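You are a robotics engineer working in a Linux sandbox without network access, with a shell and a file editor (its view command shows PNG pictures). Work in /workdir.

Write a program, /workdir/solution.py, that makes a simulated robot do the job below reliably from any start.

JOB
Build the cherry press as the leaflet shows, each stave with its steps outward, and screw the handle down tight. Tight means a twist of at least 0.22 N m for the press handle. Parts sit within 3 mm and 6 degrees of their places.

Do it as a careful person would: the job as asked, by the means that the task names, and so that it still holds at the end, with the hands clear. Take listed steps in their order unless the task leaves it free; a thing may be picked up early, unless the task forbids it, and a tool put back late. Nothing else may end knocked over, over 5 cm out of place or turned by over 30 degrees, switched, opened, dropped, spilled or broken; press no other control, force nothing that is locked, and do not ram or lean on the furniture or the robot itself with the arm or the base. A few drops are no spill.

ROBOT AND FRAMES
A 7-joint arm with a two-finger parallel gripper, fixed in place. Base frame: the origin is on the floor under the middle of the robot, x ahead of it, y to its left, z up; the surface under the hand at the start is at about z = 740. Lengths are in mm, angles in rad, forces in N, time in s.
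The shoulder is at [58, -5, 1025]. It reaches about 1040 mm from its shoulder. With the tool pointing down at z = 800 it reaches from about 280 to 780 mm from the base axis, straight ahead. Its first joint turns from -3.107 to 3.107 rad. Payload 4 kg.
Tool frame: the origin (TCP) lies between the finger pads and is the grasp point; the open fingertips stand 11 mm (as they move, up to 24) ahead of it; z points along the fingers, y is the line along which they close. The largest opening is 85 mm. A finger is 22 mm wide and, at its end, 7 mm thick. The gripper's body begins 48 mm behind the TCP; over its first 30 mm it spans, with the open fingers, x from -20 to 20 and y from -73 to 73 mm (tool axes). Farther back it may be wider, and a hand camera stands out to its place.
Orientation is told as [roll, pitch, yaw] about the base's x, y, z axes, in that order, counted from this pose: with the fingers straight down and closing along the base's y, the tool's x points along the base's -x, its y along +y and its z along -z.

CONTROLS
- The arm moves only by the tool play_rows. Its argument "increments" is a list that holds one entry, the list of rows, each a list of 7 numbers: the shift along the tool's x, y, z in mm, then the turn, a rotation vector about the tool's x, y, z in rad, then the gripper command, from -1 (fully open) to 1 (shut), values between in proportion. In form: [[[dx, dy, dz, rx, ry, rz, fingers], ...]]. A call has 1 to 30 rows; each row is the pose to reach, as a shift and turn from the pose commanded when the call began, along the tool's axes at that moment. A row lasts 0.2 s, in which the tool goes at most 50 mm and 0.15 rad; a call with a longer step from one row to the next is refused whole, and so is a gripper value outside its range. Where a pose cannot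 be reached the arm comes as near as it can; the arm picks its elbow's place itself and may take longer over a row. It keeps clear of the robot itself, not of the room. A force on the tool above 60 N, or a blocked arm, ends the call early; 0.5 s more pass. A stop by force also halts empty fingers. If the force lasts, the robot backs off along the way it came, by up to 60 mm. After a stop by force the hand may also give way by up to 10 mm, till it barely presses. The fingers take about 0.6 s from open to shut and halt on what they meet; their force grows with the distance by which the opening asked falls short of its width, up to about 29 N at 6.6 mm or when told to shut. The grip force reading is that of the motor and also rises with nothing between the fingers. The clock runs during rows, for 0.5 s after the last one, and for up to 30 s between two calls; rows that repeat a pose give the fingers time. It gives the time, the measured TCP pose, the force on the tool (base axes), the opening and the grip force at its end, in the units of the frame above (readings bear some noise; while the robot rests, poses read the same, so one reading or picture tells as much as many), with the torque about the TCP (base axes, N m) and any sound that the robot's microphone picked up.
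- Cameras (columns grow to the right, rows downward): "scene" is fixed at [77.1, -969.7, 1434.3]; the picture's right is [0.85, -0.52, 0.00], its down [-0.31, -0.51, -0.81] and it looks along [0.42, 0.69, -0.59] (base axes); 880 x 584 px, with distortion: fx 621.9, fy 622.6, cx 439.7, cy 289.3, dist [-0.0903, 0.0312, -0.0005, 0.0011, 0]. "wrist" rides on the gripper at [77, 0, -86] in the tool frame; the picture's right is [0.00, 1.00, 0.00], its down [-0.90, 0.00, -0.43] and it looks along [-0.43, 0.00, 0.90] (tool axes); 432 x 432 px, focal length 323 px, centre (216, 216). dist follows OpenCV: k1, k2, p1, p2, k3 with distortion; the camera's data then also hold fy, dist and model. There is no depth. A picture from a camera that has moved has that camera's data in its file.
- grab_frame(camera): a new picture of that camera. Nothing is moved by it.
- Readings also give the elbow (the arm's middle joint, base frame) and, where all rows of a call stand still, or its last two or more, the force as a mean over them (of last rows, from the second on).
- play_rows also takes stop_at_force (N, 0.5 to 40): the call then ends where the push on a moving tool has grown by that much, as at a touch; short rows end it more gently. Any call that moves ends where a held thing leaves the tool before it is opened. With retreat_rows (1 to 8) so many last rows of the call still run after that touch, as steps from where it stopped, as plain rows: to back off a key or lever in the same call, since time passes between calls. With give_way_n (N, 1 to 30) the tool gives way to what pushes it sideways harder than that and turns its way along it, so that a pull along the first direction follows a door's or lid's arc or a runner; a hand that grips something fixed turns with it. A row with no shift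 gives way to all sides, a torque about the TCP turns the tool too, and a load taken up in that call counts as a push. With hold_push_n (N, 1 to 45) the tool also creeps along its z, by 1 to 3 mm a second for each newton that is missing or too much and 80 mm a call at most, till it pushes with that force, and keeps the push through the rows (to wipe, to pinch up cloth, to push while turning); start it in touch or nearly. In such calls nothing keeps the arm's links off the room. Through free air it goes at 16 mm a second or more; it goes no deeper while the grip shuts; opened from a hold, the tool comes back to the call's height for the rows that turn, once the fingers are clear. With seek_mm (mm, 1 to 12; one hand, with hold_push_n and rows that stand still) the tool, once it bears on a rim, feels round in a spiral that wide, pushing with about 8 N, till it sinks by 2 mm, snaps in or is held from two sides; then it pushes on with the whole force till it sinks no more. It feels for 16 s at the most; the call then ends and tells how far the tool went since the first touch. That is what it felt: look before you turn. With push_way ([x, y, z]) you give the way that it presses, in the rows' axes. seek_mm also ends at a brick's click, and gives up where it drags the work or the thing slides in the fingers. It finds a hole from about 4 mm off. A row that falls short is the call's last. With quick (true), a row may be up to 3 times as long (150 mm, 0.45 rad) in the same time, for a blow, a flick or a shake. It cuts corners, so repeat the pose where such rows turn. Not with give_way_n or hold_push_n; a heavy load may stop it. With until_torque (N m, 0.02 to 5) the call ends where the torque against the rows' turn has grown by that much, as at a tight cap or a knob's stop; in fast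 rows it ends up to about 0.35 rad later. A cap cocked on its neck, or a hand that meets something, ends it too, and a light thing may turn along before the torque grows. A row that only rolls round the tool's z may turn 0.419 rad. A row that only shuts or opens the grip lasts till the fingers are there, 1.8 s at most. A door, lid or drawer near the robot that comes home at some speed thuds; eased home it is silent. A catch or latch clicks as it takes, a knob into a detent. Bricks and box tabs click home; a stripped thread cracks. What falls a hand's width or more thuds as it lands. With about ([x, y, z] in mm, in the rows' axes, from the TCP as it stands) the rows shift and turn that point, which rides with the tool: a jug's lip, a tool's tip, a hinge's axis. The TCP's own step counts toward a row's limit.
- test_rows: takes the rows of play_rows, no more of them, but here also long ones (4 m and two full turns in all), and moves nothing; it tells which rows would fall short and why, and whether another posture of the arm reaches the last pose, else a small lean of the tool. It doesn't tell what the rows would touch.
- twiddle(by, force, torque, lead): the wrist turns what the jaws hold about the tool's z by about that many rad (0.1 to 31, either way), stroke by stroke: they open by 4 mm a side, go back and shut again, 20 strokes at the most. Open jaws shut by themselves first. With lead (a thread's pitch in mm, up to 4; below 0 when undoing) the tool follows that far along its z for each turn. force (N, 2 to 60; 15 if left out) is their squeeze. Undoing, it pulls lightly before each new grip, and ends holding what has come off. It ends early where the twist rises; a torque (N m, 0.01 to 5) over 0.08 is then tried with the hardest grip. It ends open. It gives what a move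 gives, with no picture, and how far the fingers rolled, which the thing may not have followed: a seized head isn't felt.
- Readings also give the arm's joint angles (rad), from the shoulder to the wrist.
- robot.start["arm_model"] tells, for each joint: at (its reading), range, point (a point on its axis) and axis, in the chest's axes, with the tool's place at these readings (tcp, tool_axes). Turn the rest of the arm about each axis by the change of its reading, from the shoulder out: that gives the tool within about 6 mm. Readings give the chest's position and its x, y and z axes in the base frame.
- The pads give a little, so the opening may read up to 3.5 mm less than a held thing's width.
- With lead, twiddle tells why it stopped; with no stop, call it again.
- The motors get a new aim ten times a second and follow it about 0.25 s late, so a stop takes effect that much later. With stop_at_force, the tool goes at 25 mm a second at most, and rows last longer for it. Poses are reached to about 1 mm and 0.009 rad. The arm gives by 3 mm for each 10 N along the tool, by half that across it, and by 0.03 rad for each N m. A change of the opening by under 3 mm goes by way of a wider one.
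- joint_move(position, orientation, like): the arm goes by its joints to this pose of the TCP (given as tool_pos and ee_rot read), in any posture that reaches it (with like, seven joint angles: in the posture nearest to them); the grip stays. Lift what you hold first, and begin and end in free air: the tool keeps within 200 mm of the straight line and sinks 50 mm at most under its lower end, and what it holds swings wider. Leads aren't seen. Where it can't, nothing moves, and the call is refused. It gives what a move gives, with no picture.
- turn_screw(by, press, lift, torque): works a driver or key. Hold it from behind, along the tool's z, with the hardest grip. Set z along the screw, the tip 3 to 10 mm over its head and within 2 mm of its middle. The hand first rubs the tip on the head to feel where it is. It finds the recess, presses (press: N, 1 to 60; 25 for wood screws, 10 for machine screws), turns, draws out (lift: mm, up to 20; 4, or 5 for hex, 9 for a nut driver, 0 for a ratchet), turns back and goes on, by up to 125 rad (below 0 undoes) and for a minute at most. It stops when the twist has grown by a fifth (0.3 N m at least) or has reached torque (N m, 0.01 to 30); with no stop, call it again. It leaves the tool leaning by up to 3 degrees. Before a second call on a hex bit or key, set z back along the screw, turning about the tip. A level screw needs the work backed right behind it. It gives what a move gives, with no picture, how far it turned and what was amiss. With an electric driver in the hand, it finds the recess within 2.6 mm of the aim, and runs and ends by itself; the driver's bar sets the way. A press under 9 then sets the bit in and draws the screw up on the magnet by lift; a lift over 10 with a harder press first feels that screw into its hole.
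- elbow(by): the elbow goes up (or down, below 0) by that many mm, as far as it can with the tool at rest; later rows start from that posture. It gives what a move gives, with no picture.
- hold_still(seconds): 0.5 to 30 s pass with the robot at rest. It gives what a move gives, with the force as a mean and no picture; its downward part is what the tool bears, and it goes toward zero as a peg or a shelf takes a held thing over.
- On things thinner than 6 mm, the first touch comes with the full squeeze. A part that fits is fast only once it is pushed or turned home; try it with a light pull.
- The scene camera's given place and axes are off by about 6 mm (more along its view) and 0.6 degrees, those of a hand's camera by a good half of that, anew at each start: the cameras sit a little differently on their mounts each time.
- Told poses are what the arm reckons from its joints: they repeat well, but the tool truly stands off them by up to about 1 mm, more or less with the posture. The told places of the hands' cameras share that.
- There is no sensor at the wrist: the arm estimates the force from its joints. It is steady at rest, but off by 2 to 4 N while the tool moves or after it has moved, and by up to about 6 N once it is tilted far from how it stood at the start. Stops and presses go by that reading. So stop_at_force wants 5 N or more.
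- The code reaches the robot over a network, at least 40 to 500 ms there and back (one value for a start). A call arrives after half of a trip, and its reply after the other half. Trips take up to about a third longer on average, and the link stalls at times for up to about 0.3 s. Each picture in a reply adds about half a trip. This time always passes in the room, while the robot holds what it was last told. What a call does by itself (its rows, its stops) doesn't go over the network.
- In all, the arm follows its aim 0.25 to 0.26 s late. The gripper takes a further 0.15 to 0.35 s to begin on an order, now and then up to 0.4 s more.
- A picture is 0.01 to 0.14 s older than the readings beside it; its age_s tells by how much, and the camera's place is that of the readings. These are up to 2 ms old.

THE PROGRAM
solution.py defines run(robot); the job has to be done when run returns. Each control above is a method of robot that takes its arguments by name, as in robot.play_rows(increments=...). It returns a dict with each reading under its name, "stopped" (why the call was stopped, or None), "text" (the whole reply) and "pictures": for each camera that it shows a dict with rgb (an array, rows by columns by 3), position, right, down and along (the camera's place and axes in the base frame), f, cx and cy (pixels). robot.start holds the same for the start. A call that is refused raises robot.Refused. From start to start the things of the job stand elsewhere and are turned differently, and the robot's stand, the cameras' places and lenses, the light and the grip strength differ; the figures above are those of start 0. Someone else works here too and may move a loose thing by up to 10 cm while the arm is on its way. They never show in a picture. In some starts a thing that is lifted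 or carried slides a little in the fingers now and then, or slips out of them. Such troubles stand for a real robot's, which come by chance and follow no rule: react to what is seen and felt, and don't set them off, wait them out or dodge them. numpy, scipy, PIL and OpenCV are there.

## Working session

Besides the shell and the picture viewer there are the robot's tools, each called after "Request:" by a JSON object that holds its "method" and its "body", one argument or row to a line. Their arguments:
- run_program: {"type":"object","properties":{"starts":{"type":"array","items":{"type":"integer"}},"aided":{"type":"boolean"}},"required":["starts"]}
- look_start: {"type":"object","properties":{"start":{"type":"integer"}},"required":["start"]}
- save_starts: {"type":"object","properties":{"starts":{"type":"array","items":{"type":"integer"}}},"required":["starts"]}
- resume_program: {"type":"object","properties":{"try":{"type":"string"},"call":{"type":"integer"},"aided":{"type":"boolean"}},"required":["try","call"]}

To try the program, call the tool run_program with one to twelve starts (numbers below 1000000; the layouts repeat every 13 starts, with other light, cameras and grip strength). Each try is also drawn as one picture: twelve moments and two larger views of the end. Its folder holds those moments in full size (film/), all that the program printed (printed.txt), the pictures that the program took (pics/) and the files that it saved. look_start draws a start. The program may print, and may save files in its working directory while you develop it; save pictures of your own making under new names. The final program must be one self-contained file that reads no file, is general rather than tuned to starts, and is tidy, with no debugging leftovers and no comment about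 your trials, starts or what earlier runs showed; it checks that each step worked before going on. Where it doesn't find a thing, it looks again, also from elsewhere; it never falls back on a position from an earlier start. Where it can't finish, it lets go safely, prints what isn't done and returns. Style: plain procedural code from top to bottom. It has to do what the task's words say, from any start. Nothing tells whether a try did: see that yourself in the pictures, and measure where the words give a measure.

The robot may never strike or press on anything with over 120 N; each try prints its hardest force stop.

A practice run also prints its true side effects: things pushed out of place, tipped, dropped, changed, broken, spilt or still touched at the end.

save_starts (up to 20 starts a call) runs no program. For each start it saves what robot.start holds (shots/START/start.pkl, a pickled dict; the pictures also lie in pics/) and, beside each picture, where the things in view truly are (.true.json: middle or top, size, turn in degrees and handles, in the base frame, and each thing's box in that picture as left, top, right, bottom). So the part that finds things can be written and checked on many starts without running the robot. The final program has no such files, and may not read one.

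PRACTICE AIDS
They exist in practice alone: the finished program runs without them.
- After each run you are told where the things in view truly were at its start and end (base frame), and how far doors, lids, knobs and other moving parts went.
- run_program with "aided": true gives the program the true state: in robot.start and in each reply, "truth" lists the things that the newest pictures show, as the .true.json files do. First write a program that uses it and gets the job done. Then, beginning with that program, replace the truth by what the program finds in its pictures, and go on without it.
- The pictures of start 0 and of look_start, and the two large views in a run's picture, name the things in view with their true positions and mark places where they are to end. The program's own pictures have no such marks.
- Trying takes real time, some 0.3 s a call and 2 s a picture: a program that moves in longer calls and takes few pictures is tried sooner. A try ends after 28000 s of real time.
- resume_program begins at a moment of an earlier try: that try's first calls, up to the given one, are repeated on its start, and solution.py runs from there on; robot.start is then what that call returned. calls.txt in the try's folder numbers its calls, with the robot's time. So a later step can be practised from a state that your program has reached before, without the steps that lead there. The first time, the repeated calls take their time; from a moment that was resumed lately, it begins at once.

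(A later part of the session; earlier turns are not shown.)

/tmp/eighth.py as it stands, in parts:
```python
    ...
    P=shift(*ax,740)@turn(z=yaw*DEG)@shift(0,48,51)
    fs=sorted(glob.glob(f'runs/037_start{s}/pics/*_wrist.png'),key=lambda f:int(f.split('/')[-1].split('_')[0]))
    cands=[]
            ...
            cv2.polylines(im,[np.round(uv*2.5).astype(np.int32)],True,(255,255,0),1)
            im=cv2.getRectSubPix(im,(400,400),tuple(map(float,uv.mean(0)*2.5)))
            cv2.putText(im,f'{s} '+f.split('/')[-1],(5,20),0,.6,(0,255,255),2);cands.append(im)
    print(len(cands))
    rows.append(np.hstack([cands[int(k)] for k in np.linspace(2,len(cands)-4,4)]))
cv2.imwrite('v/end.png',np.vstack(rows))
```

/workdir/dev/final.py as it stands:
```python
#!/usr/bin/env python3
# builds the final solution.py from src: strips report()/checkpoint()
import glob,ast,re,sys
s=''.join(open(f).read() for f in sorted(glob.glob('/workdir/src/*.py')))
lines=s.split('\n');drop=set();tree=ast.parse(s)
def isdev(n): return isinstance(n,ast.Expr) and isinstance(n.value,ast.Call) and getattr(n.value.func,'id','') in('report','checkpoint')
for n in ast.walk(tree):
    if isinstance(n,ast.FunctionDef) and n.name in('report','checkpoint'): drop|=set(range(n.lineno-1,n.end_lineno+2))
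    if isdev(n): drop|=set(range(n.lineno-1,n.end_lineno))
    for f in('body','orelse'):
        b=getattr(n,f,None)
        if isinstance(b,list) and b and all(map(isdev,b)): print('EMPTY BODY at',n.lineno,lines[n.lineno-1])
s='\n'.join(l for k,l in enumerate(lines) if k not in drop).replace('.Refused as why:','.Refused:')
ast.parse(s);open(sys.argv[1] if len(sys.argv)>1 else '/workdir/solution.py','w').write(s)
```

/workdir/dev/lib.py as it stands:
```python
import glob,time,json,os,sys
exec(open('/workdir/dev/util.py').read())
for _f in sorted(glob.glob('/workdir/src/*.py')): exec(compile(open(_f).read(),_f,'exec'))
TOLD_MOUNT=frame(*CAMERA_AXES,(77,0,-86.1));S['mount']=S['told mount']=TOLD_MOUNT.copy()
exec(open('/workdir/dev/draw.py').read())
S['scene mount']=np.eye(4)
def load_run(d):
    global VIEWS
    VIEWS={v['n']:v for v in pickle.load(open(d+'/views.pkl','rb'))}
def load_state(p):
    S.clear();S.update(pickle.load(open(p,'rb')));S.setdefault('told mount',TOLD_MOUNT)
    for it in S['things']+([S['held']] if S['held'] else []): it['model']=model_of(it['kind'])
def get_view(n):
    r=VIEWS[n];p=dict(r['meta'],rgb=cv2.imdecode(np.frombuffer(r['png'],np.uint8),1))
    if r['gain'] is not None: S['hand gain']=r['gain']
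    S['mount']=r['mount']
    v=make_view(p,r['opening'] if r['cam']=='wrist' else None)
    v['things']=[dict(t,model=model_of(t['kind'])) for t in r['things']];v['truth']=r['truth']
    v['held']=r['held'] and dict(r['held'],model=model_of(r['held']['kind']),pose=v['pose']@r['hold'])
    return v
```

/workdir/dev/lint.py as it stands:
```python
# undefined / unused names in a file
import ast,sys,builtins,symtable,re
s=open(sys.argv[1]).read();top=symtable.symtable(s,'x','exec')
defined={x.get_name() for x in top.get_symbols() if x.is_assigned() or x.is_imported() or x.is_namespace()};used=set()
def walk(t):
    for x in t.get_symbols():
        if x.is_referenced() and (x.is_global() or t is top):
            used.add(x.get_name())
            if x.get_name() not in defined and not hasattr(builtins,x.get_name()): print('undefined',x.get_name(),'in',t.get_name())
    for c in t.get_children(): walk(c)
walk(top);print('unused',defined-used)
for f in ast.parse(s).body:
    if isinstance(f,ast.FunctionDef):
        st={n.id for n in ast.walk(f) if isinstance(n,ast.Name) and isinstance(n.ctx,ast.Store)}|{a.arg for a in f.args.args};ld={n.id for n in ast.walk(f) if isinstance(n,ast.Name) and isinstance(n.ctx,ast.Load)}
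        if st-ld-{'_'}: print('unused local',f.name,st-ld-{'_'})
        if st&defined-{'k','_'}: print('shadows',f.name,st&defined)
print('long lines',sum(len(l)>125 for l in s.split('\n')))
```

```bash
cd /workdir; python3 dev/final.py; python3 dev/lint.py solution.py | tail -2; python3 -c "import solution"; rm -rf /tmp/src_039; cp -r src /tmp/src_039; cp solution.py /tmp/solution_final_039.py
```

```text
unused local rule_for_handle {'hold'}
long lines 0
```

Request:
{"method": "run_program", "body": {
  "starts": [231,233,234,235,236,237,238,239,240,241,242,243]
}}

```text
start 231: the program ran to its end; ended at 2329 s after 1087 calls; force stops 0; side effects: none; picture: runs/039_start231/film.png
truly, at the start (base frame, mm): cherry press pan middle [628.0, -110.0, 844.0], turned -49.0 degrees; oak stave middle [932.0, 115.0, 749.0], turned 36.0 degrees; oak stave middle [902.0, -88.0, 749.0], turned 125.0 degrees; oak stave middle [741.0, -224.0, 749.0], turned 133.0 degrees; oak stave middle [942.0, 197.0, 749.0], turned 25.0 degrees; oak stave middle [566.0, 181.0, 749.0], turned -139.0 degrees; oak stave middle [510.0, 130.0, 749.0], turned 15.0 degrees; oak stave middle [639.0, 136.0, 749.0], turned 135.0 degrees; oak stave middle [435.0, -8.0, 749.0], turned 81.0 degrees; wide hoop middle [316.0, -209.0, 748.0], turned 51.0 degrees; narrow hoop middle [503.0, -315.0, 748.0], turned -68.0 degrees; pressing plunger middle [412.0, -479.0, 790.0], turned 147.0 degrees; spacer block middle [589.0, 60.0, 748.0], turned 23.0 degrees; spacer block middle [703.0, 233.0, 748.0], turned 11.0 degrees; thrust collar middle [776.0, 277.0, 746.0], turned -145.0 degrees; press handle middle [158.0, -418.0, 756.0], turned -11.0 degrees
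truly, at the end (base frame, mm): cherry press pan middle [628.0, -110.0, 844.0], turned -49.0 degrees; oak stave middle [642.0, -45.0, 844.0], turned -4.0 degrees; oak stave middle [681.0, -63.0, 845.0], turned -49.0 degrees; oak stave middle [582.0, -97.0, 844.0], turned 86.0 degrees; oak stave middle [636.0, -158.0, 844.0], turned 177.0 degrees; oak stave middle [602.0, -58.0, 844.0], turned 41.0 degrees; oak stave middle [677.0, -144.0, 844.0], turned -139.0 degrees; oak stave middle [695.0, -104.0, 844.0], turned -94.0 degrees; oak stave middle [596.0, -139.0, 845.0], turned 131.0 degrees; wide hoop middle [638.0, -101.0, 830.0], turned 132.0 degrees; narrow hoop middle [638.0, -101.0, 875.0], turned -49.0 degrees; pressing plunger middle [639.0, -101.0, 840.0], turned -174.0 degrees; spacer block middle [640.0, -101.0, 914.0], turned 41.0 degrees; spacer block middle [639.0, -102.0, 898.0], turned -49.0 degrees; thrust collar middle [639.0, -101.0, 928.0], turned 168.0 degrees; press handle middle [639.0, -101.0, 950.0], turned 34.0 degrees
The press is built and its handle is tight.

start 233: the program ran to its end; ended at 1960 s after 978 calls; force stops 0; side effects: none; picture: runs/039_start233/film.png
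truly, at the start (base frame, mm): cherry press pan middle [549.0, 393.0, 844.0], turned -49.0 degrees; oak stave middle [341.0, 797.0, 749.0], turned 150.0 degrees; oak stave middle [229.0, 392.0, 749.0], turned -117.0 degrees; oak stave middle [419.0, 471.0, 749.0], turned 135.0 degrees; oak stave middle [169.0, 700.0, 756.0], turned -64.0 degrees; oak stave middle [517.0, 701.0, 749.0], turned 117.0 degrees; oak stave middle [128.0, 644.0, 749.0], turned 152.0 degrees; oak stave middle [154.0, 461.0, 749.0], turned -40.0 degrees; oak stave middle [448.0, 227.0, 749.0], turned 111.0 degrees; wide hoop middle [582.0, 126.0, 748.0], turned -49.0 degrees; narrow hoop middle [731.0, 233.0, 748.0], turned 138.0 degrees; pressing plunger middle [915.0, 93.0, 790.0], turned 158.0 degrees; spacer block middle [307.0, 393.0, 748.0], turned -52.0 degrees; spacer block middle [140.0, 521.0, 748.0], turned 68.0 degrees; thrust collar middle [348.0, 278.0, 746.0], turned 72.0 degrees; press handle middle [780.0, -17.0, 756.0], turned -152.0 degrees
truly, at the end (base frame, mm): cherry press pan middle [549.0, 393.0, 844.0], turned -49.0 degrees; oak stave middle [603.0, 439.0, 845.0], turned -49.0 degrees; oak stave middle [522.0, 444.0, 845.0], turned 41.0 degrees; oak stave middle [503.0, 405.0, 844.0], turned 86.0 degrees; oak stave middle [517.0, 364.0, 845.0], turned 131.0 degrees; oak stave middle [597.0, 358.0, 844.0], turned -139.0 degrees; oak stave middle [564.0, 458.0, 844.0], turned -5.0 degrees; oak stave middle [557.0, 345.0, 844.0], turned 176.0 degrees; oak stave middle [616.0, 397.0, 844.0], turned -94.0 degrees; wide hoop middle [559.0, 401.0, 830.0], turned -48.0 degrees; narrow hoop middle [559.0, 401.0, 875.0], turned 132.0 degrees; pressing plunger middle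 [559.0, 401.0, 840.0], turned 152.0 degrees; spacer block middle [560.0, 401.0, 914.0], turned -139.0 degrees; spacer block middle [559.0, 401.0, 898.0], turned -49.0 degrees; thrust collar middle [559.0, 401.0, 928.0], turned 59.0 degrees; press handle middle [560.0, 402.0, 950.0], turned -116.0 degrees
The press is built and its handle is tight.

start 234: the program ran to its end; ended at 1751 s after 934 calls; force stops 0; side effects: none; picture: runs/039_start234/film.png
truly, at the start (base frame, mm): cherry press pan middle [592.0, -177.0, 844.0], turned 87.0 degrees; oak stave middle [455.0, 108.0, 747.0], turned 154.0 degrees; oak stave middle [771.0, -98.0, 749.0], turned 105.0 degrees; oak stave middle [783.0, 82.0, 749.0], turned 43.0 degrees; oak stave middle [485.0, 33.0, 749.0], turned 13.0 degrees; oak stave middle [466.0, 166.0, 763.0], turned -16.0 degrees; oak stave middle [665.0, 247.0, 749.0], turned -113.0 degrees; oak stave middle [830.0, 86.0, 757.0], turned -59.0 degrees; oak stave middle [423.0, -117.0, 749.0], turned -93.0 degrees; wide hoop middle [433.0, -476.0, 748.0], turned 70.0 degrees; narrow hoop middle [645.0, -380.0, 748.0], turned -90.0 degrees; pressing plunger middle [724.0, -582.0, 790.0], turned -76.0 degrees; spacer block middle [387.0, 131.0, 748.0], turned 178.0 degrees; spacer block middle [492.0, 317.0, 748.0], turned -156.0 degrees; thrust collar middle [411.0, -260.0, 746.0], turned -64.0 degrees; press handle middle [553.0, -671.0, 756.0], turned 128.0 degrees
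truly, at the end (base frame, mm): cherry press pan middle [592.0, -177.0, 844.0], turned 87.0 degrees; oak stave middle [621.0, -137.0, 844.0], turned -48.0 degrees; oak stave middle [581.0, -119.0, 844.0], turned -3.0 degrees; oak stave middle [536.0, -214.0, 844.0], turned 132.0 degrees; oak stave middle [540.0, -133.0, 844.0], turned 42.0 degrees; oak stave middle [522.0, -173.0, 845.0], turned 87.0 degrees; oak stave middle [617.0, -218.0, 844.0], turned -138.0 degrees; oak stave middle [635.0, -179.0, 845.0], turned -93.0 degrees; oak stave middle [575.0, -233.0, 844.0], turned 177.0 degrees; wide hoop middle [579.0, -176.0, 830.0], turned 87.0 degrees; narrow hoop middle [579.0, -176.0, 875.0], turned -93.0 degrees; pressing plunger middle [579.0, -176.0, 840.0], turned -143.0 degrees; spacer block middle [579.0, -175.0, 914.0], turned 177.0 degrees; spacer block middle [579.0, -176.0, 898.0], turned 87.0 degrees; thrust collar middle [578.0, -176.0, 928.0], turned -49.0 degrees; press handle middle [578.0, -176.0, 950.0], turned -158.0 degrees
The press is built and its handle is tight.

start 235: the program ran to its end; ended at 1912 s after 952 calls; force stops 0; side effects: none; picture: runs/039_start235/film.png
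truly, at the start (base frame, mm): cherry press pan middle [689.0, 55.0, 844.0], turned -89.0 degrees; oak stave middle [908.0, 347.0, 749.0], turned -24.0 degrees; oak stave middle [581.0, 319.0, 759.0], turned 160.0 degrees; oak stave middle [685.0, 459.0, 749.0], turned -104.0 degrees; oak stave middle [717.0, 190.0, 749.0], turned -92.0 degrees; oak stave middle [738.0, 495.0, 749.0], turned -109.0 degrees; oak stave middle [578.0, 260.0, 749.0], turned -13.0 degrees; oak stave middle [468.0, 262.0, 749.0], turned -165.0 degrees; oak stave middle [649.0, 223.0, 767.0], turned 171.0 degrees; wide hoop middle [568.0, -169.0, 748.0], turned 2.0 degrees; narrow hoop middle [765.0, -152.0, 748.0], turned -96.0 degrees; pressing plunger middle [701.0, -338.0, 790.0], turned 111.0 degrees; spacer block middle [512.0, 143.0, 748.0], turned -152.0 degrees; spacer block middle [549.0, 445.0, 748.0], turned 69.0 degrees; thrust collar middle [501.0, -38.0, 746.0], turned -72.0 degrees; press handle middle [574.0, -483.0, 756.0], turned -29.0 degrees
truly, at the end (base frame, mm): cherry press pan middle [689.0, 55.0, 844.0], turned -89.0 degrees; oak stave middle [661.0, 94.0, 844.0], turned 46.0 degrees; oak stave middle [701.0, 113.0, 844.0], turned 1.0 degrees; oak stave middle [759.0, 56.0, 845.0], turned -89.0 degrees; oak stave middle [742.0, 97.0, 844.0], turned -44.0 degrees; oak stave middle [743.0, 16.0, 844.0], turned -134.0 degrees; oak stave middle [663.0, 15.0, 844.0], turned 136.0 degrees; oak stave middle [704.0, -2.0, 844.0], turned -178.0 degrees; oak stave middle [646.0, 55.0, 845.0], turned 91.0 degrees; wide hoop middle [702.0, 55.0, 830.0], turned 91.0 degrees; narrow hoop middle [702.0, 55.0, 875.0], turned -89.0 degrees; pressing plunger middle [703.0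, 56.0, 840.0], turned 144.0 degrees; spacer block middle [704.0, 55.0, 914.0], turned -179.0 degrees; spacer block middle [704.0, 56.0, 898.0], turned 91.0 degrees; thrust collar middle [703.0, 55.0, 928.0], turned -44.0 degrees; press handle middle [703.0, 56.0, 950.0], turned 27.0 degrees
The press is built and its handle is tight.

start 236: the program ran to its end; ended at 2333 s after 1074 calls; force stops 0; side effects: none; picture: runs/039_start236/film.png
truly, at the start (base frame, mm): cherry press pan middle [466.0, 366.0, 844.0], turned -41.0 degrees; oak stave middle [45.0, 483.0, 749.0], turned -71.0 degrees; oak stave middle [579.0, 523.0, 749.0], turned 79.0 degrees; oak stave middle [314.0, 794.0, 749.0], turned 101.0 degrees; oak stave middle [472.0, 590.0, 749.0], turned -30.0 degrees; oak stave middle [121.0, 497.0, 760.0], turned -36.0 degrees; oak stave middle [60.0, 677.0, 749.0], turned 36.0 degrees; oak stave middle [176.0, 349.0, 749.0], turned -70.0 degrees; oak stave middle [473.0, 512.0, 749.0], turned 77.0 degrees; wide hoop middle [542.0, 127.0, 748.0], turned -30.0 degrees; narrow hoop middle [657.0, 263.0, 748.0], turned -46.0 degrees; pressing plunger middle [848.0, 186.0, 790.0], turned -123.0 degrees; spacer block middle [234.0, 447.0, 748.0], turned -38.0 degrees; spacer block middle [125.0, 448.0, 748.0], turned 146.0 degrees; thrust collar middle [326.0, 260.0, 746.0], turned -29.0 degrees; press handle middle [733.0, -18.0, 756.0], turned 97.0 degrees
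truly, at the end (base frame, mm): cherry press pan middle [466.0, 366.0, 844.0], turned -41.0 degrees; oak stave middle [418.0, 373.0, 844.0], turned 94.0 degrees; oak stave middle [478.0, 320.0, 844.0], turned -176.0 degrees; oak stave middle [532.0, 380.0, 844.0], turned -86.0 degrees; oak stave middle [518.0, 339.0, 844.0], turned -131.0 degrees; oak stave middle [437.0, 334.0, 845.0], turned 139.0 degrees; oak stave middle [513.0, 419.0, 845.0], turned -41.0 degrees; oak stave middle [471.0, 433.0, 844.0], turned 4.0 degrees; oak stave middle [432.0, 414.0, 844.0], turned 49.0 degrees; wide hoop middle [475.0, 377.0, 830.0], turned -41.0 degrees; narrow hoop middle [475.0, 376.0, 875.0], turned -41.0 degrees; pressing plunger middle [475.0, 377.0, 840.0], turned -67.0 degrees; spacer block middle [475.0, 377.0, 914.0], turned -132.0 degrees; spacer block middle [475.0, 377.0, 898.0], turned 138.0 degrees; thrust collar middle [475.0, 377.0, 928.0], turned -29.0 degrees; press handle middle [475.0, 376.0, 950.0], turned -104.0 degrees
The stave slipped out of the fingers.
The handle slipped out of the fingers.
The press is built and its handle is tight.

start 237: the program ran to its end; ended at 1820 s after 941 calls; force stops 0; side effects: none; picture: runs/039_start237/film.png
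truly, at the start (base frame, mm): cherry press pan middle [520.0, 238.0, 844.0], turned -45.0 degrees; oak stave middle [127.0, 344.0, 749.0], turned -108.0 degrees; oak stave middle [618.0, 371.0, 749.0], turned -25.0 degrees; oak stave middle [226.0, 603.0, 749.0], turned -148.0 degrees; oak stave middle [585.0, 484.0, 755.0], turned -147.0 degrees; oak stave middle [284.0, 616.0, 757.0], turned 77.0 degrees; oak stave middle [405.0, 139.0, 749.0], turned -20.0 degrees; oak stave middle [578.0, 444.0, 749.0], turned 149.0 degrees; oak stave middle [577.0, 60.0, 749.0], turned -16.0 degrees; wide hoop middle [663.0, -76.0, 748.0], turned 127.0 degrees; narrow hoop middle [745.0, 134.0, 748.0], turned -126.0 degrees; pressing plunger middle [847.0, 18.0, 790.0], turned 86.0 degrees; spacer block middle [260.0, 259.0, 748.0], turned 11.0 degrees; spacer block middle [144.0, 430.0, 748.0], turned 60.0 degrees; thrust collar middle [370.0, 145.0, 746.0], turned 118.0 degrees; press handle middle [812.0, -188.0, 756.0], turned 120.0 degrees
truly, at the end (base frame, mm): cherry press pan middle [520.0, 238.0, 844.0], turned -45.0 degrees; oak stave middle [490.0, 287.0, 845.0], turned 44.0 degrees; oak stave middle [570.0, 207.0, 844.0], turned -135.0 degrees; oak stave middle [587.0, 247.0, 844.0], turned -89.0 degrees; oak stave middle [530.0, 304.0, 844.0], turned 0.0 degrees; oak stave middle [570.0, 288.0, 845.0], turned -45.0 degrees; oak stave middle [473.0, 247.0, 844.0], turned 90.0 degrees; oak stave middle [530.0, 190.0, 844.0], turned 180.0 degrees; oak stave middle [489.0, 207.0, 845.0], turned 135.0 degrees; wide hoop middle [531.0, 246.0, 830.0], turned 134.0 degrees; narrow hoop middle [531.0, 247.0, 875.0], turned -45.0 degrees; pressing plunger middle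 [530.0, 246.0, 840.0], turned 127.0 degrees; spacer block middle [531.0, 248.0, 914.0], turned 45.0 degrees; spacer block middle [530.0, 247.0, 898.0], turned -45.0 degrees; thrust collar middle [530.0, 247.0, 928.0], turned 122.0 degrees; press handle middle [530.0, 247.0, 950.0], turned 101.0 degrees
The press is built and its handle is tight.

start 238: the program ran to its end; ended at 1817 s after 892 calls; force stops 0; side effects: none; picture: runs/039_start238/film.png
truly, at the start (base frame, mm): cherry press pan middle [492.0, -40.0, 844.0], turned -90.0 degrees; oak stave middle [616.0, 411.0, 749.0], turned 91.0 degrees; oak stave middle [401.0, 40.0, 749.0], turned -4.0 degrees; oak stave middle [750.0, 157.0, 749.0], turned 5.0 degrees; oak stave middle [668.0, 262.0, 757.0], turned -42.0 degrees; oak stave middle [537.0, 342.0, 759.0], turned 165.0 degrees; oak stave middle [699.0, 183.0, 747.0], turned -169.0 degrees; oak stave middle [323.0, 225.0, 749.0], turned -93.0 degrees; oak stave middle [711.0, -36.0, 749.0], turned -44.0 degrees; wide hoop middle [368.0, -309.0, 748.0], turned -6.0 degrees; narrow hoop middle [569.0, -323.0, 748.0], turned -80.0 degrees; pressing plunger middle [556.0, -559.0, 790.0], turned 53.0 degrees; spacer block middle [321.0, 53.0, 748.0], turned -164.0 degrees; spacer block middle [329.0, 308.0, 748.0], turned 65.0 degrees; thrust collar middle [298.0, -73.0, 746.0], turned 80.0 degrees; press handle middle [412.0, -573.0, 756.0], turned -136.0 degrees
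truly, at the end (base frame, mm): cherry press pan middle [492.0, -40.0, 844.0], turned -90.0 degrees; oak stave middle [506.0, 18.0, 844.0], turned 1.0 degrees; oak stave middle [466.0, 1.0, 844.0], turned 45.0 degrees; oak stave middle [546.0, 2.0, 844.0], turned -45.0 degrees; oak stave middle [564.0, -39.0, 845.0], turned -90.0 degrees; oak stave middle [507.0, -96.0, 844.0], turned -180.0 degrees; oak stave middle [466.0, -79.0, 844.0], turned 135.0 degrees; oak stave middle [547.0, -79.0, 844.0], turned -134.0 degrees; oak stave middle [450.0, -40.0, 845.0], turned 91.0 degrees; wide hoop middle [507.0, -38.0, 830.0], turned 90.0 degrees; narrow hoop middle [507.0, -38.0, 875.0], turned -90.0 degrees; pressing plunger middle [506.0, -39.0, 840.0], turned 140.0 degrees; spacer block middle [506.0, -39.0, 898.0], turned -89.0 degrees; spacer block middle [506.0, -38.0, 914.0], turned 0.0 degrees; thrust collar middle [507.0, -39.0, 928.0], turned 79.0 degrees; press handle middle [506.0, -40.0, 950.0], turned -125.0 degrees
The press is built and its handle is tight.

start 239: the program ran to its end; ended at 1439 s after 831 calls; force stops 0; side effects: none; picture: runs/039_start239/film.png
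truly, at the start (base frame, mm): cherry press pan middle [381.0, -388.0, 844.0], turned -135.0 degrees; oak stave middle [370.0, -271.0, 749.0], turned -58.0 degrees; oak stave middle [644.0, -350.0, 758.0], turned -149.0 degrees; oak stave middle [503.0, -302.0, 761.0], turned 138.0 degrees; oak stave middle [742.0, -330.0, 749.0], turned -80.0 degrees; oak stave middle [411.0, -83.0, 749.0], turned 107.0 degrees; oak stave middle [757.0, -218.0, 749.0], turned 111.0 degrees; oak stave middle [575.0, -450.0, 749.0], turned -114.0 degrees; oak stave middle [258.0, -281.0, 749.0], turned 118.0 degrees; wide hoop middle [145.0, -446.0, 748.0], turned -25.0 degrees; narrow hoop middle [272.0, -589.0, 748.0], turned -137.0 degrees; pressing plunger middle [124.0, -766.0, 790.0], turned -71.0 degrees; spacer block middle [436.0, -153.0, 748.0], turned -132.0 degrees; spacer block middle [581.0, -24.0, 748.0], turned 22.0 degrees; thrust collar middle [368.0, -195.0, 746.0], turned -53.0 degrees; press handle middle [-4.0, -577.0, 756.0], turned 39.0 degrees
truly, at the end (base frame, mm): cherry press pan middle [381.0, -388.0, 844.0], turned -135.0 degrees; oak stave middle [390.0, -456.0, 844.0], turned 180.0 degrees; oak stave middle [431.0, -439.0, 845.0], turned -136.0 degrees; oak stave middle [350.0, -358.0, 845.0], turned 44.0 degrees; oak stave middle [350.0, -439.0, 844.0], turned 135.0 degrees; oak stave middle [432.0, -358.0, 844.0], turned -45.0 degrees; oak stave middle [390.0, -341.0, 844.0], turned 0.0 degrees; oak stave middle [448.0, -399.0, 844.0], turned -90.0 degrees; oak stave middle [334.0, -399.0, 844.0], turned 90.0 degrees; wide hoop middle [391.0, -398.0, 830.0], turned 45.0 degrees; narrow hoop middle [391.0, -399.0, 875.0], turned -135.0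 degrees; pressing plunger middle [391.0, -399.0, 840.0], turned -36.0 degrees; spacer block middle [391.0, -399.0, 898.0], turned -135.0 degrees; spacer block middle [391.0, -399.0, 914.0], turned -45.0 degrees; thrust collar middle [391.0, -398.0, 928.0], turned -84.0 degrees; press handle middle [391.0, -398.0, 950.0], turned 38.0 degrees
The stave slipped out of the fingers.
The press is built and its handle is tight.

start 240: the program ran to its end; ended at 1808 s after 908 calls; force stops 0; side effects: none; picture: runs/039_start240/film.png
truly, at the start (base frame, mm): cherry press pan middle [450.0, 379.0, 844.0], turned -45.0 degrees; oak stave middle [437.0, 545.0, 749.0], turned -32.0 degrees; oak stave middle [311.0, 782.0, 749.0], turned 110.0 degrees; oak stave middle [130.0, 711.0, 749.0], turned -43.0 degrees; oak stave middle [325.0, 451.0, 749.0], turned -45.0 degrees; oak stave middle [605.0, 569.0, 749.0], turned 13.0 degrees; oak stave middle [201.0, 401.0, 749.0], turned -92.0 degrees; oak stave middle [206.0, 478.0, 749.0], turned -157.0 degrees; oak stave middle [601.0, 441.0, 752.0], turned -42.0 degrees; wide hoop middle [505.0, 176.0, 748.0], turned -138.0 degrees; narrow hoop middle [739.0, 244.0, 748.0], turned 140.0 degrees; pressing plunger middle [725.0, -78.0, 790.0], turned -123.0 degrees; spacer block middle [323.0, 292.0, 748.0], turned 145.0 degrees; spacer block middle [92.0, 550.0, 748.0], turned -149.0 degrees; thrust collar middle [100.0, 436.0, 746.0], turned 0.0 degrees; press handle middle [622.0, 40.0, 756.0], turned -121.0 degrees
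truly, at the end (base frame, mm): cherry press pan middle [450.0, 379.0, 844.0], turned -45.0 degrees; oak stave middle [517.0, 389.0, 844.0], turned -90.0 degrees; oak stave middle [403.0, 390.0, 844.0], turned 91.0 degrees; oak stave middle [459.0, 446.0, 844.0], turned 0.0 degrees; oak stave middle [419.0, 430.0, 844.0], turned 45.0 degrees; oak stave middle [460.0, 333.0, 844.0], turned 180.0 degrees; oak stave middle [500.0, 349.0, 844.0], turned -136.0 degrees; oak stave middle [501.0, 429.0, 845.0], turned -45.0 degrees; oak stave middle [419.0, 349.0, 845.0], turned 135.0 degrees; wide hoop middle [460.0, 390.0, 830.0], turned -45.0 degrees; narrow hoop middle [460.0, 390.0, 875.0], turned 135.0 degrees; pressing plunger middle [460.0, 390.0, 840.0], turned -47.0 degrees; spacer block middle [461.0, 390.0, 914.0], turned 45.0 degrees; spacer block middle [460.0, 389.0, 898.0], turned 135.0 degrees; thrust collar middle [460.0, 389.0, 928.0], turned -26.0 degrees; press handle middle [460.0, 389.0, 950.0], turned -113.0 degrees
The press is built and its handle is tight.

start 241: the program ran to its end; ended at 1519 s after 832 calls; force stops 0; side effects: none; picture: runs/039_start241/film.png
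truly, at the start (base frame, mm): cherry press pan middle [561.0, 282.0, 844.0], turned -138.0 degrees; oak stave middle [366.0, 107.0, 749.0], turned 29.0 degrees; oak stave middle [530.0, 443.0, 747.0], turned 152.0 degrees; oak stave middle [297.0, 267.0, 749.0], turned -91.0 degrees; oak stave middle [146.0, 322.0, 749.0], turned 102.0 degrees; oak stave middle [451.0, 535.0, 747.0], turned -138.0 degrees; oak stave middle [169.0, 517.0, 749.0], turned 45.0 degrees; oak stave middle [575.0, 438.0, 747.0], turned -38.0 degrees; oak stave middle [217.0, 238.0, 749.0], turned 49.0 degrees; wide hoop middle [541.0, 13.0, 748.0], turned -45.0 degrees; narrow hoop middle [707.0, 123.0, 748.0], turned 62.0 degrees; pressing plunger middle [880.0, -20.0, 790.0], turned -166.0 degrees; spacer block middle [407.0, 206.0, 748.0], turned -49.0 degrees; spacer block middle [242.0, 390.0, 748.0], turned -48.0 degrees; thrust collar middle [410.0, 109.0, 746.0], turned 12.0 degrees; press handle middle [805.0, -85.0, 756.0], turned 130.0 degrees
truly, at the end (base frame, mm): cherry press pan middle [561.0, 282.0, 844.0], turned -138.0 degrees; oak stave middle [532.0, 314.0, 845.0], turned 42.0 degrees; oak stave middle [567.0, 215.0, 844.0], turned 177.0 degrees; oak stave middle [513.0, 274.0, 844.0], turned 87.0 degrees; oak stave middle [608.0, 229.0, 845.0], turned -138.0 degrees; oak stave middle [573.0, 328.0, 844.0], turned -5.0 degrees; oak stave middle [528.0, 234.0, 845.0], turned 132.0 degrees; oak stave middle [627.0, 269.0, 844.0], turned -92.0 degrees; oak stave middle [612.0, 309.0, 845.0], turned -49.0 degrees; wide hoop middle [569.0, 271.0, 830.0], turned -138.0 degrees; narrow hoop middle [569.0, 271.0, 875.0], turned 42.0 degrees; pressing plunger middle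 [570.0, 272.0, 840.0], turned -148.0 degrees; spacer block middle [569.0, 272.0, 914.0], turned -49.0 degrees; spacer block middle [569.0, 271.0, 898.0], turned -138.0 degrees; thrust collar middle [569.0, 271.0, 928.0], turned 16.0 degrees; press handle middle [570.0, 271.0, 950.0], turned 129.0 degrees
The press is built and its handle is tight.

start 242: the program ran to its end; ended at 1730 s after 982 calls; force stops 0; side effects: none; picture: runs/039_start242/film.png
truly, at the start (base frame, mm): cherry press pan middle [535.0, 380.0, 844.0], turned -34.0 degrees; oak stave middle [196.0, 370.0, 749.0], turned 104.0 degrees; oak stave middle [271.0, 286.0, 749.0], turned 66.0 degrees; oak stave middle [431.0, 250.0, 749.0], turned 97.0 degrees; oak stave middle [476.0, 200.0, 749.0], turned -65.0 degrees; oak stave middle [217.0, 487.0, 749.0], turned 49.0 degrees; oak stave middle [433.0, 709.0, 749.0], turned 169.0 degrees; oak stave middle [345.0, 256.0, 749.0], turned 150.0 degrees; oak stave middle [163.0, 627.0, 749.0], turned 95.0 degrees; wide hoop middle [781.0, -33.0, 748.0], turned 30.0 degrees; narrow hoop middle [725.0, 239.0, 748.0], turned -41.0 degrees; pressing plunger middle [962.0, 73.0, 790.0], turned 43.0 degrees; spacer block middle [318.0, 334.0, 748.0], turned 104.0 degrees; spacer block middle [135.0, 444.0, 748.0], turned 76.0 degrees; thrust collar middle [572.0, 121.0, 746.0], turned 32.0 degrees; press handle middle [546.0, 180.0, 756.0], turned 46.0 degrees
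truly, at the end (base frame, mm): cherry press pan middle [535.0, 380.0, 844.0], turned -34.0 degrees; oak stave middle [575.0, 439.0, 845.0], turned -34.0 degrees; oak stave middle [554.0, 336.0, 844.0], turned -169.0 degrees; oak stave middle [511.0, 345.0, 845.0], turned 145.0 degrees; oak stave middle [590.0, 359.0, 844.0], turned -124.0 degrees; oak stave middle [496.0, 424.0, 844.0], turned 56.0 degrees; oak stave middle [599.0, 402.0, 844.0], turned -80.0 degrees; oak stave middle [487.0, 382.0, 844.0], turned 100.0 degrees; wide hoop middle [543.0, 391.0, 830.0], turned -34.0 degrees; narrow hoop middle [543.0, 391.0, 875.0], turned -35.0 degrees; pressing plunger middle [544.0, 391.0, 840.0], turned 136.0 degrees; spacer block middle [543.0, 390.0, 914.0], turned 56.0 degrees; spacer block middle [543.0, 392.0, 898.0], turned -34.0 degrees; thrust collar middle [543.0, 391.0, 928.0], turned 77.0 degrees; press handle middle [543.0, 392.0, 950.0], turned 82.0 degrees; stave holder middle [361.0, 533.0, 749.0], turned -46.0 degrees
The stave slipped out of the fingers.
The press is built and its handle is tight.

start 243: the program ran to its end; ended at 2167 s after 968 calls; force stops 0; side effects: none; picture: runs/039_start243/film.png
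truly, at the start (base frame, mm): cherry press pan middle [379.0, 450.0, 844.0], turned -45.0 degrees; oak stave middle [-7.0, 567.0, 749.0], turned 27.0 degrees; oak stave middle [270.0, 509.0, 749.0], turned 128.0 degrees; oak stave middle [155.0, 556.0, 749.0], turned 61.0 degrees; oak stave middle [265.0, 817.0, 749.0], turned 3.0 degrees; oak stave middle [81.0, 452.0, 749.0], turned 10.0 degrees; oak stave middle [493.0, 617.0, 749.0], turned 31.0 degrees; oak stave middle [416.0, 763.0, 749.0], turned -109.0 degrees; oak stave middle [176.0, 491.0, 749.0], turned -131.0 degrees; wide hoop middle [434.0, 197.0, 748.0], turned 13.0 degrees; narrow hoop middle [592.0, 368.0, 748.0], turned 47.0 degrees; pressing plunger middle [734.0, 232.0, 790.0], turned -29.0 degrees; spacer block middle [266.0, 327.0, 748.0], turned 158.0 degrees; spacer block middle [17.0, 700.0, 748.0], turned 58.0 degrees; thrust collar middle [193.0, 396.0, 746.0], turned -113.0 degrees; press handle middle [666.0, 99.0, 756.0], turned -47.0 degrees
truly, at the end (base frame, mm): cherry press pan middle [379.0, 450.0, 844.0], turned -45.0 degrees; oak stave middle [389.0, 402.0, 844.0], turned 180.0 degrees; oak stave middle [348.0, 420.0, 845.0], turned 135.0 degrees; oak stave middle [348.0, 499.0, 845.0], turned 45.0 degrees; oak stave middle [429.0, 500.0, 845.0], turned -44.0 degrees; oak stave middle [446.0, 459.0, 844.0], turned -90.0 degrees; oak stave middle [429.0, 420.0, 844.0], turned -134.0 degrees; oak stave middle [389.0, 516.0, 844.0], turned 0.0 degrees; oak stave middle [332.0, 460.0, 844.0], turned 89.0 degrees; wide hoop middle [390.0, 459.0, 830.0], turned -45.0 degrees; narrow hoop middle [389.0, 460.0, 875.0], turned 135.0 degrees; pressing plunger middle [390.0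, 460.0, 840.0], turned 19.0 degrees; spacer block middle [390.0, 460.0, 914.0], turned -135.0 degrees; spacer block middle [390.0, 460.0, 898.0], turned -45.0 degrees; thrust collar middle [390.0, 460.0, 928.0], turned -123.0 degrees; press handle middle [389.0, 460.0, 950.0], turned -49.0 degrees
The press is built and its handle is tight.
```

```bash
cd /workdir; sed -i 's/for s,ax,yaw in .*/for s,ax,yaw in ((242,(543,391.6),11),):/; s/037_start/039_start/; s/(400,400)/(300,300)/' /tmp/eighth.py; python3 /tmp/eighth.py; cmp solution.py runs/039_start242/solution.py && echo same; sed -n 1,22p solution.py; grep -n -i -E "report\(|checkpoint|pickle|truth|[^_]open\(|imwrite|debug|trial|start [0-9]" solution.py; grep -n "print(" solution.py
```

```text
33
same
"""Builds the cherry press as its leaflet shows and screws the handle down tight.

Every part is found by fitting a solid model of it to the edges in the hand camera's pictures.
Grasps and paths are searched for with a model of the arm and hand. A stave is picked up by its
width, stood in the rack, taken again by its top and pushed into the pan. Parts that lie badly are
first laid down at a better place. Poses are 4 x 4 matrices, lengths mm, angles rad.
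"""
import functools
import itertools

import cv2
import numpy as np
from scipy import ndimage
from scipy.linalg import block_diag
from scipy.spatial import ConvexHull, cKDTree
from scipy.spatial.transform import Rotation

PI = np.pi
DEG = PI / 180
TABLE = 740.0

S = {}  # what is known of the robot and the table right now
2025:        print(f"The {S['held']['kind']} slipped out of the fingers.")
2420:        print("The robot refused a move:", refusal)
2424:        print("Not done: these parts are not in place:", ", ".join(steps_left()))
2426:        print("Not done: the handle is on the spindle, but not tight.")
2428:        print("The press is built and its handle is tight.")
```

View /workdir/v/end.png

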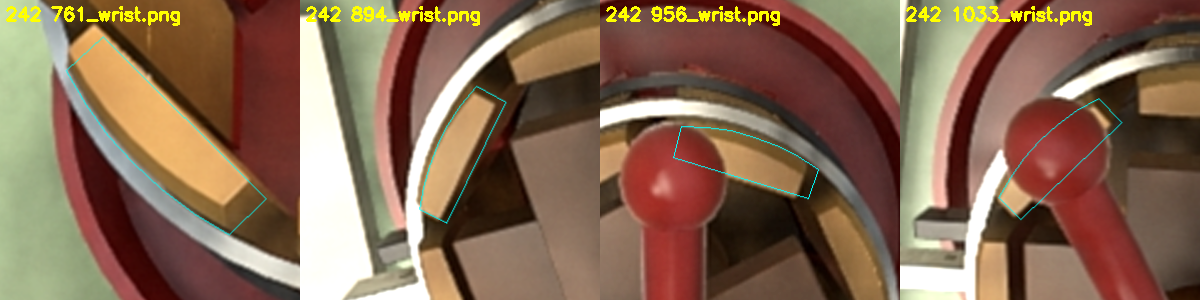

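```bash
cd /workdir; sed -i 's/for s,ax,yaw in .*/for s,ax,yaw in ((219,(496,275),1),(220,(560,402),-4),(224,(530,248),0)):/; s/039_start/038_start/; s/np.linspace(2,len(cands)-4,4)/np.linspace(7,len(cands)-5,4)/' /tmp/eighth.py; python3 /tmp/eighth.py; python3 -c "
import cv2;cv2.imwrite('v/end.png',cv2.resize(cv2.imread('v/end.png'),None,fx=.75,fy=.75,interpolation=cv2.INTER_AREA))"; cmp solution.py /tmp/solution_final_039.py && echo final in place
```

```text
31
33
30
final in place
```

View /workdir/v/end.png

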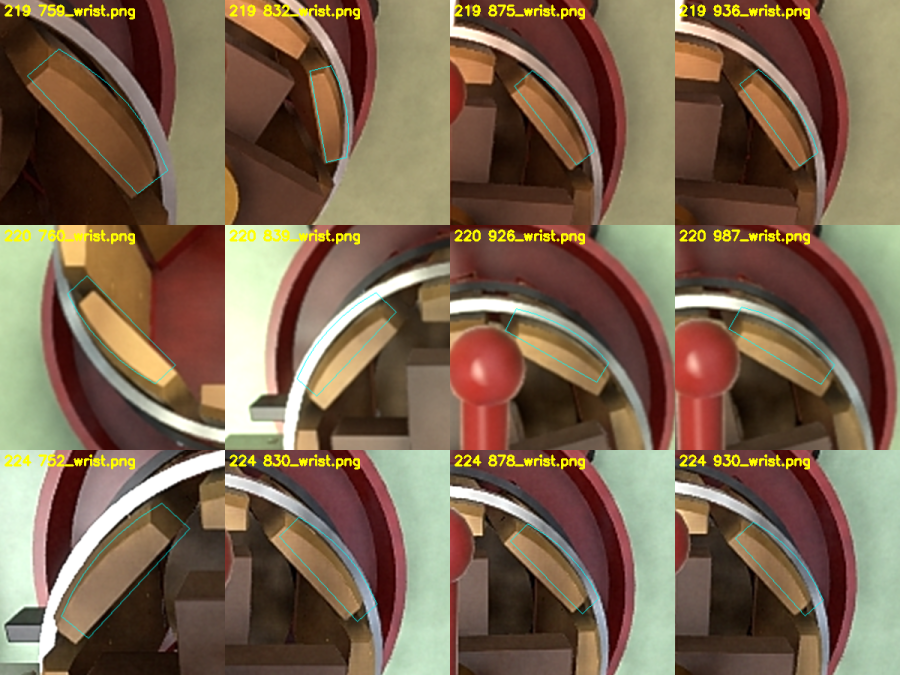

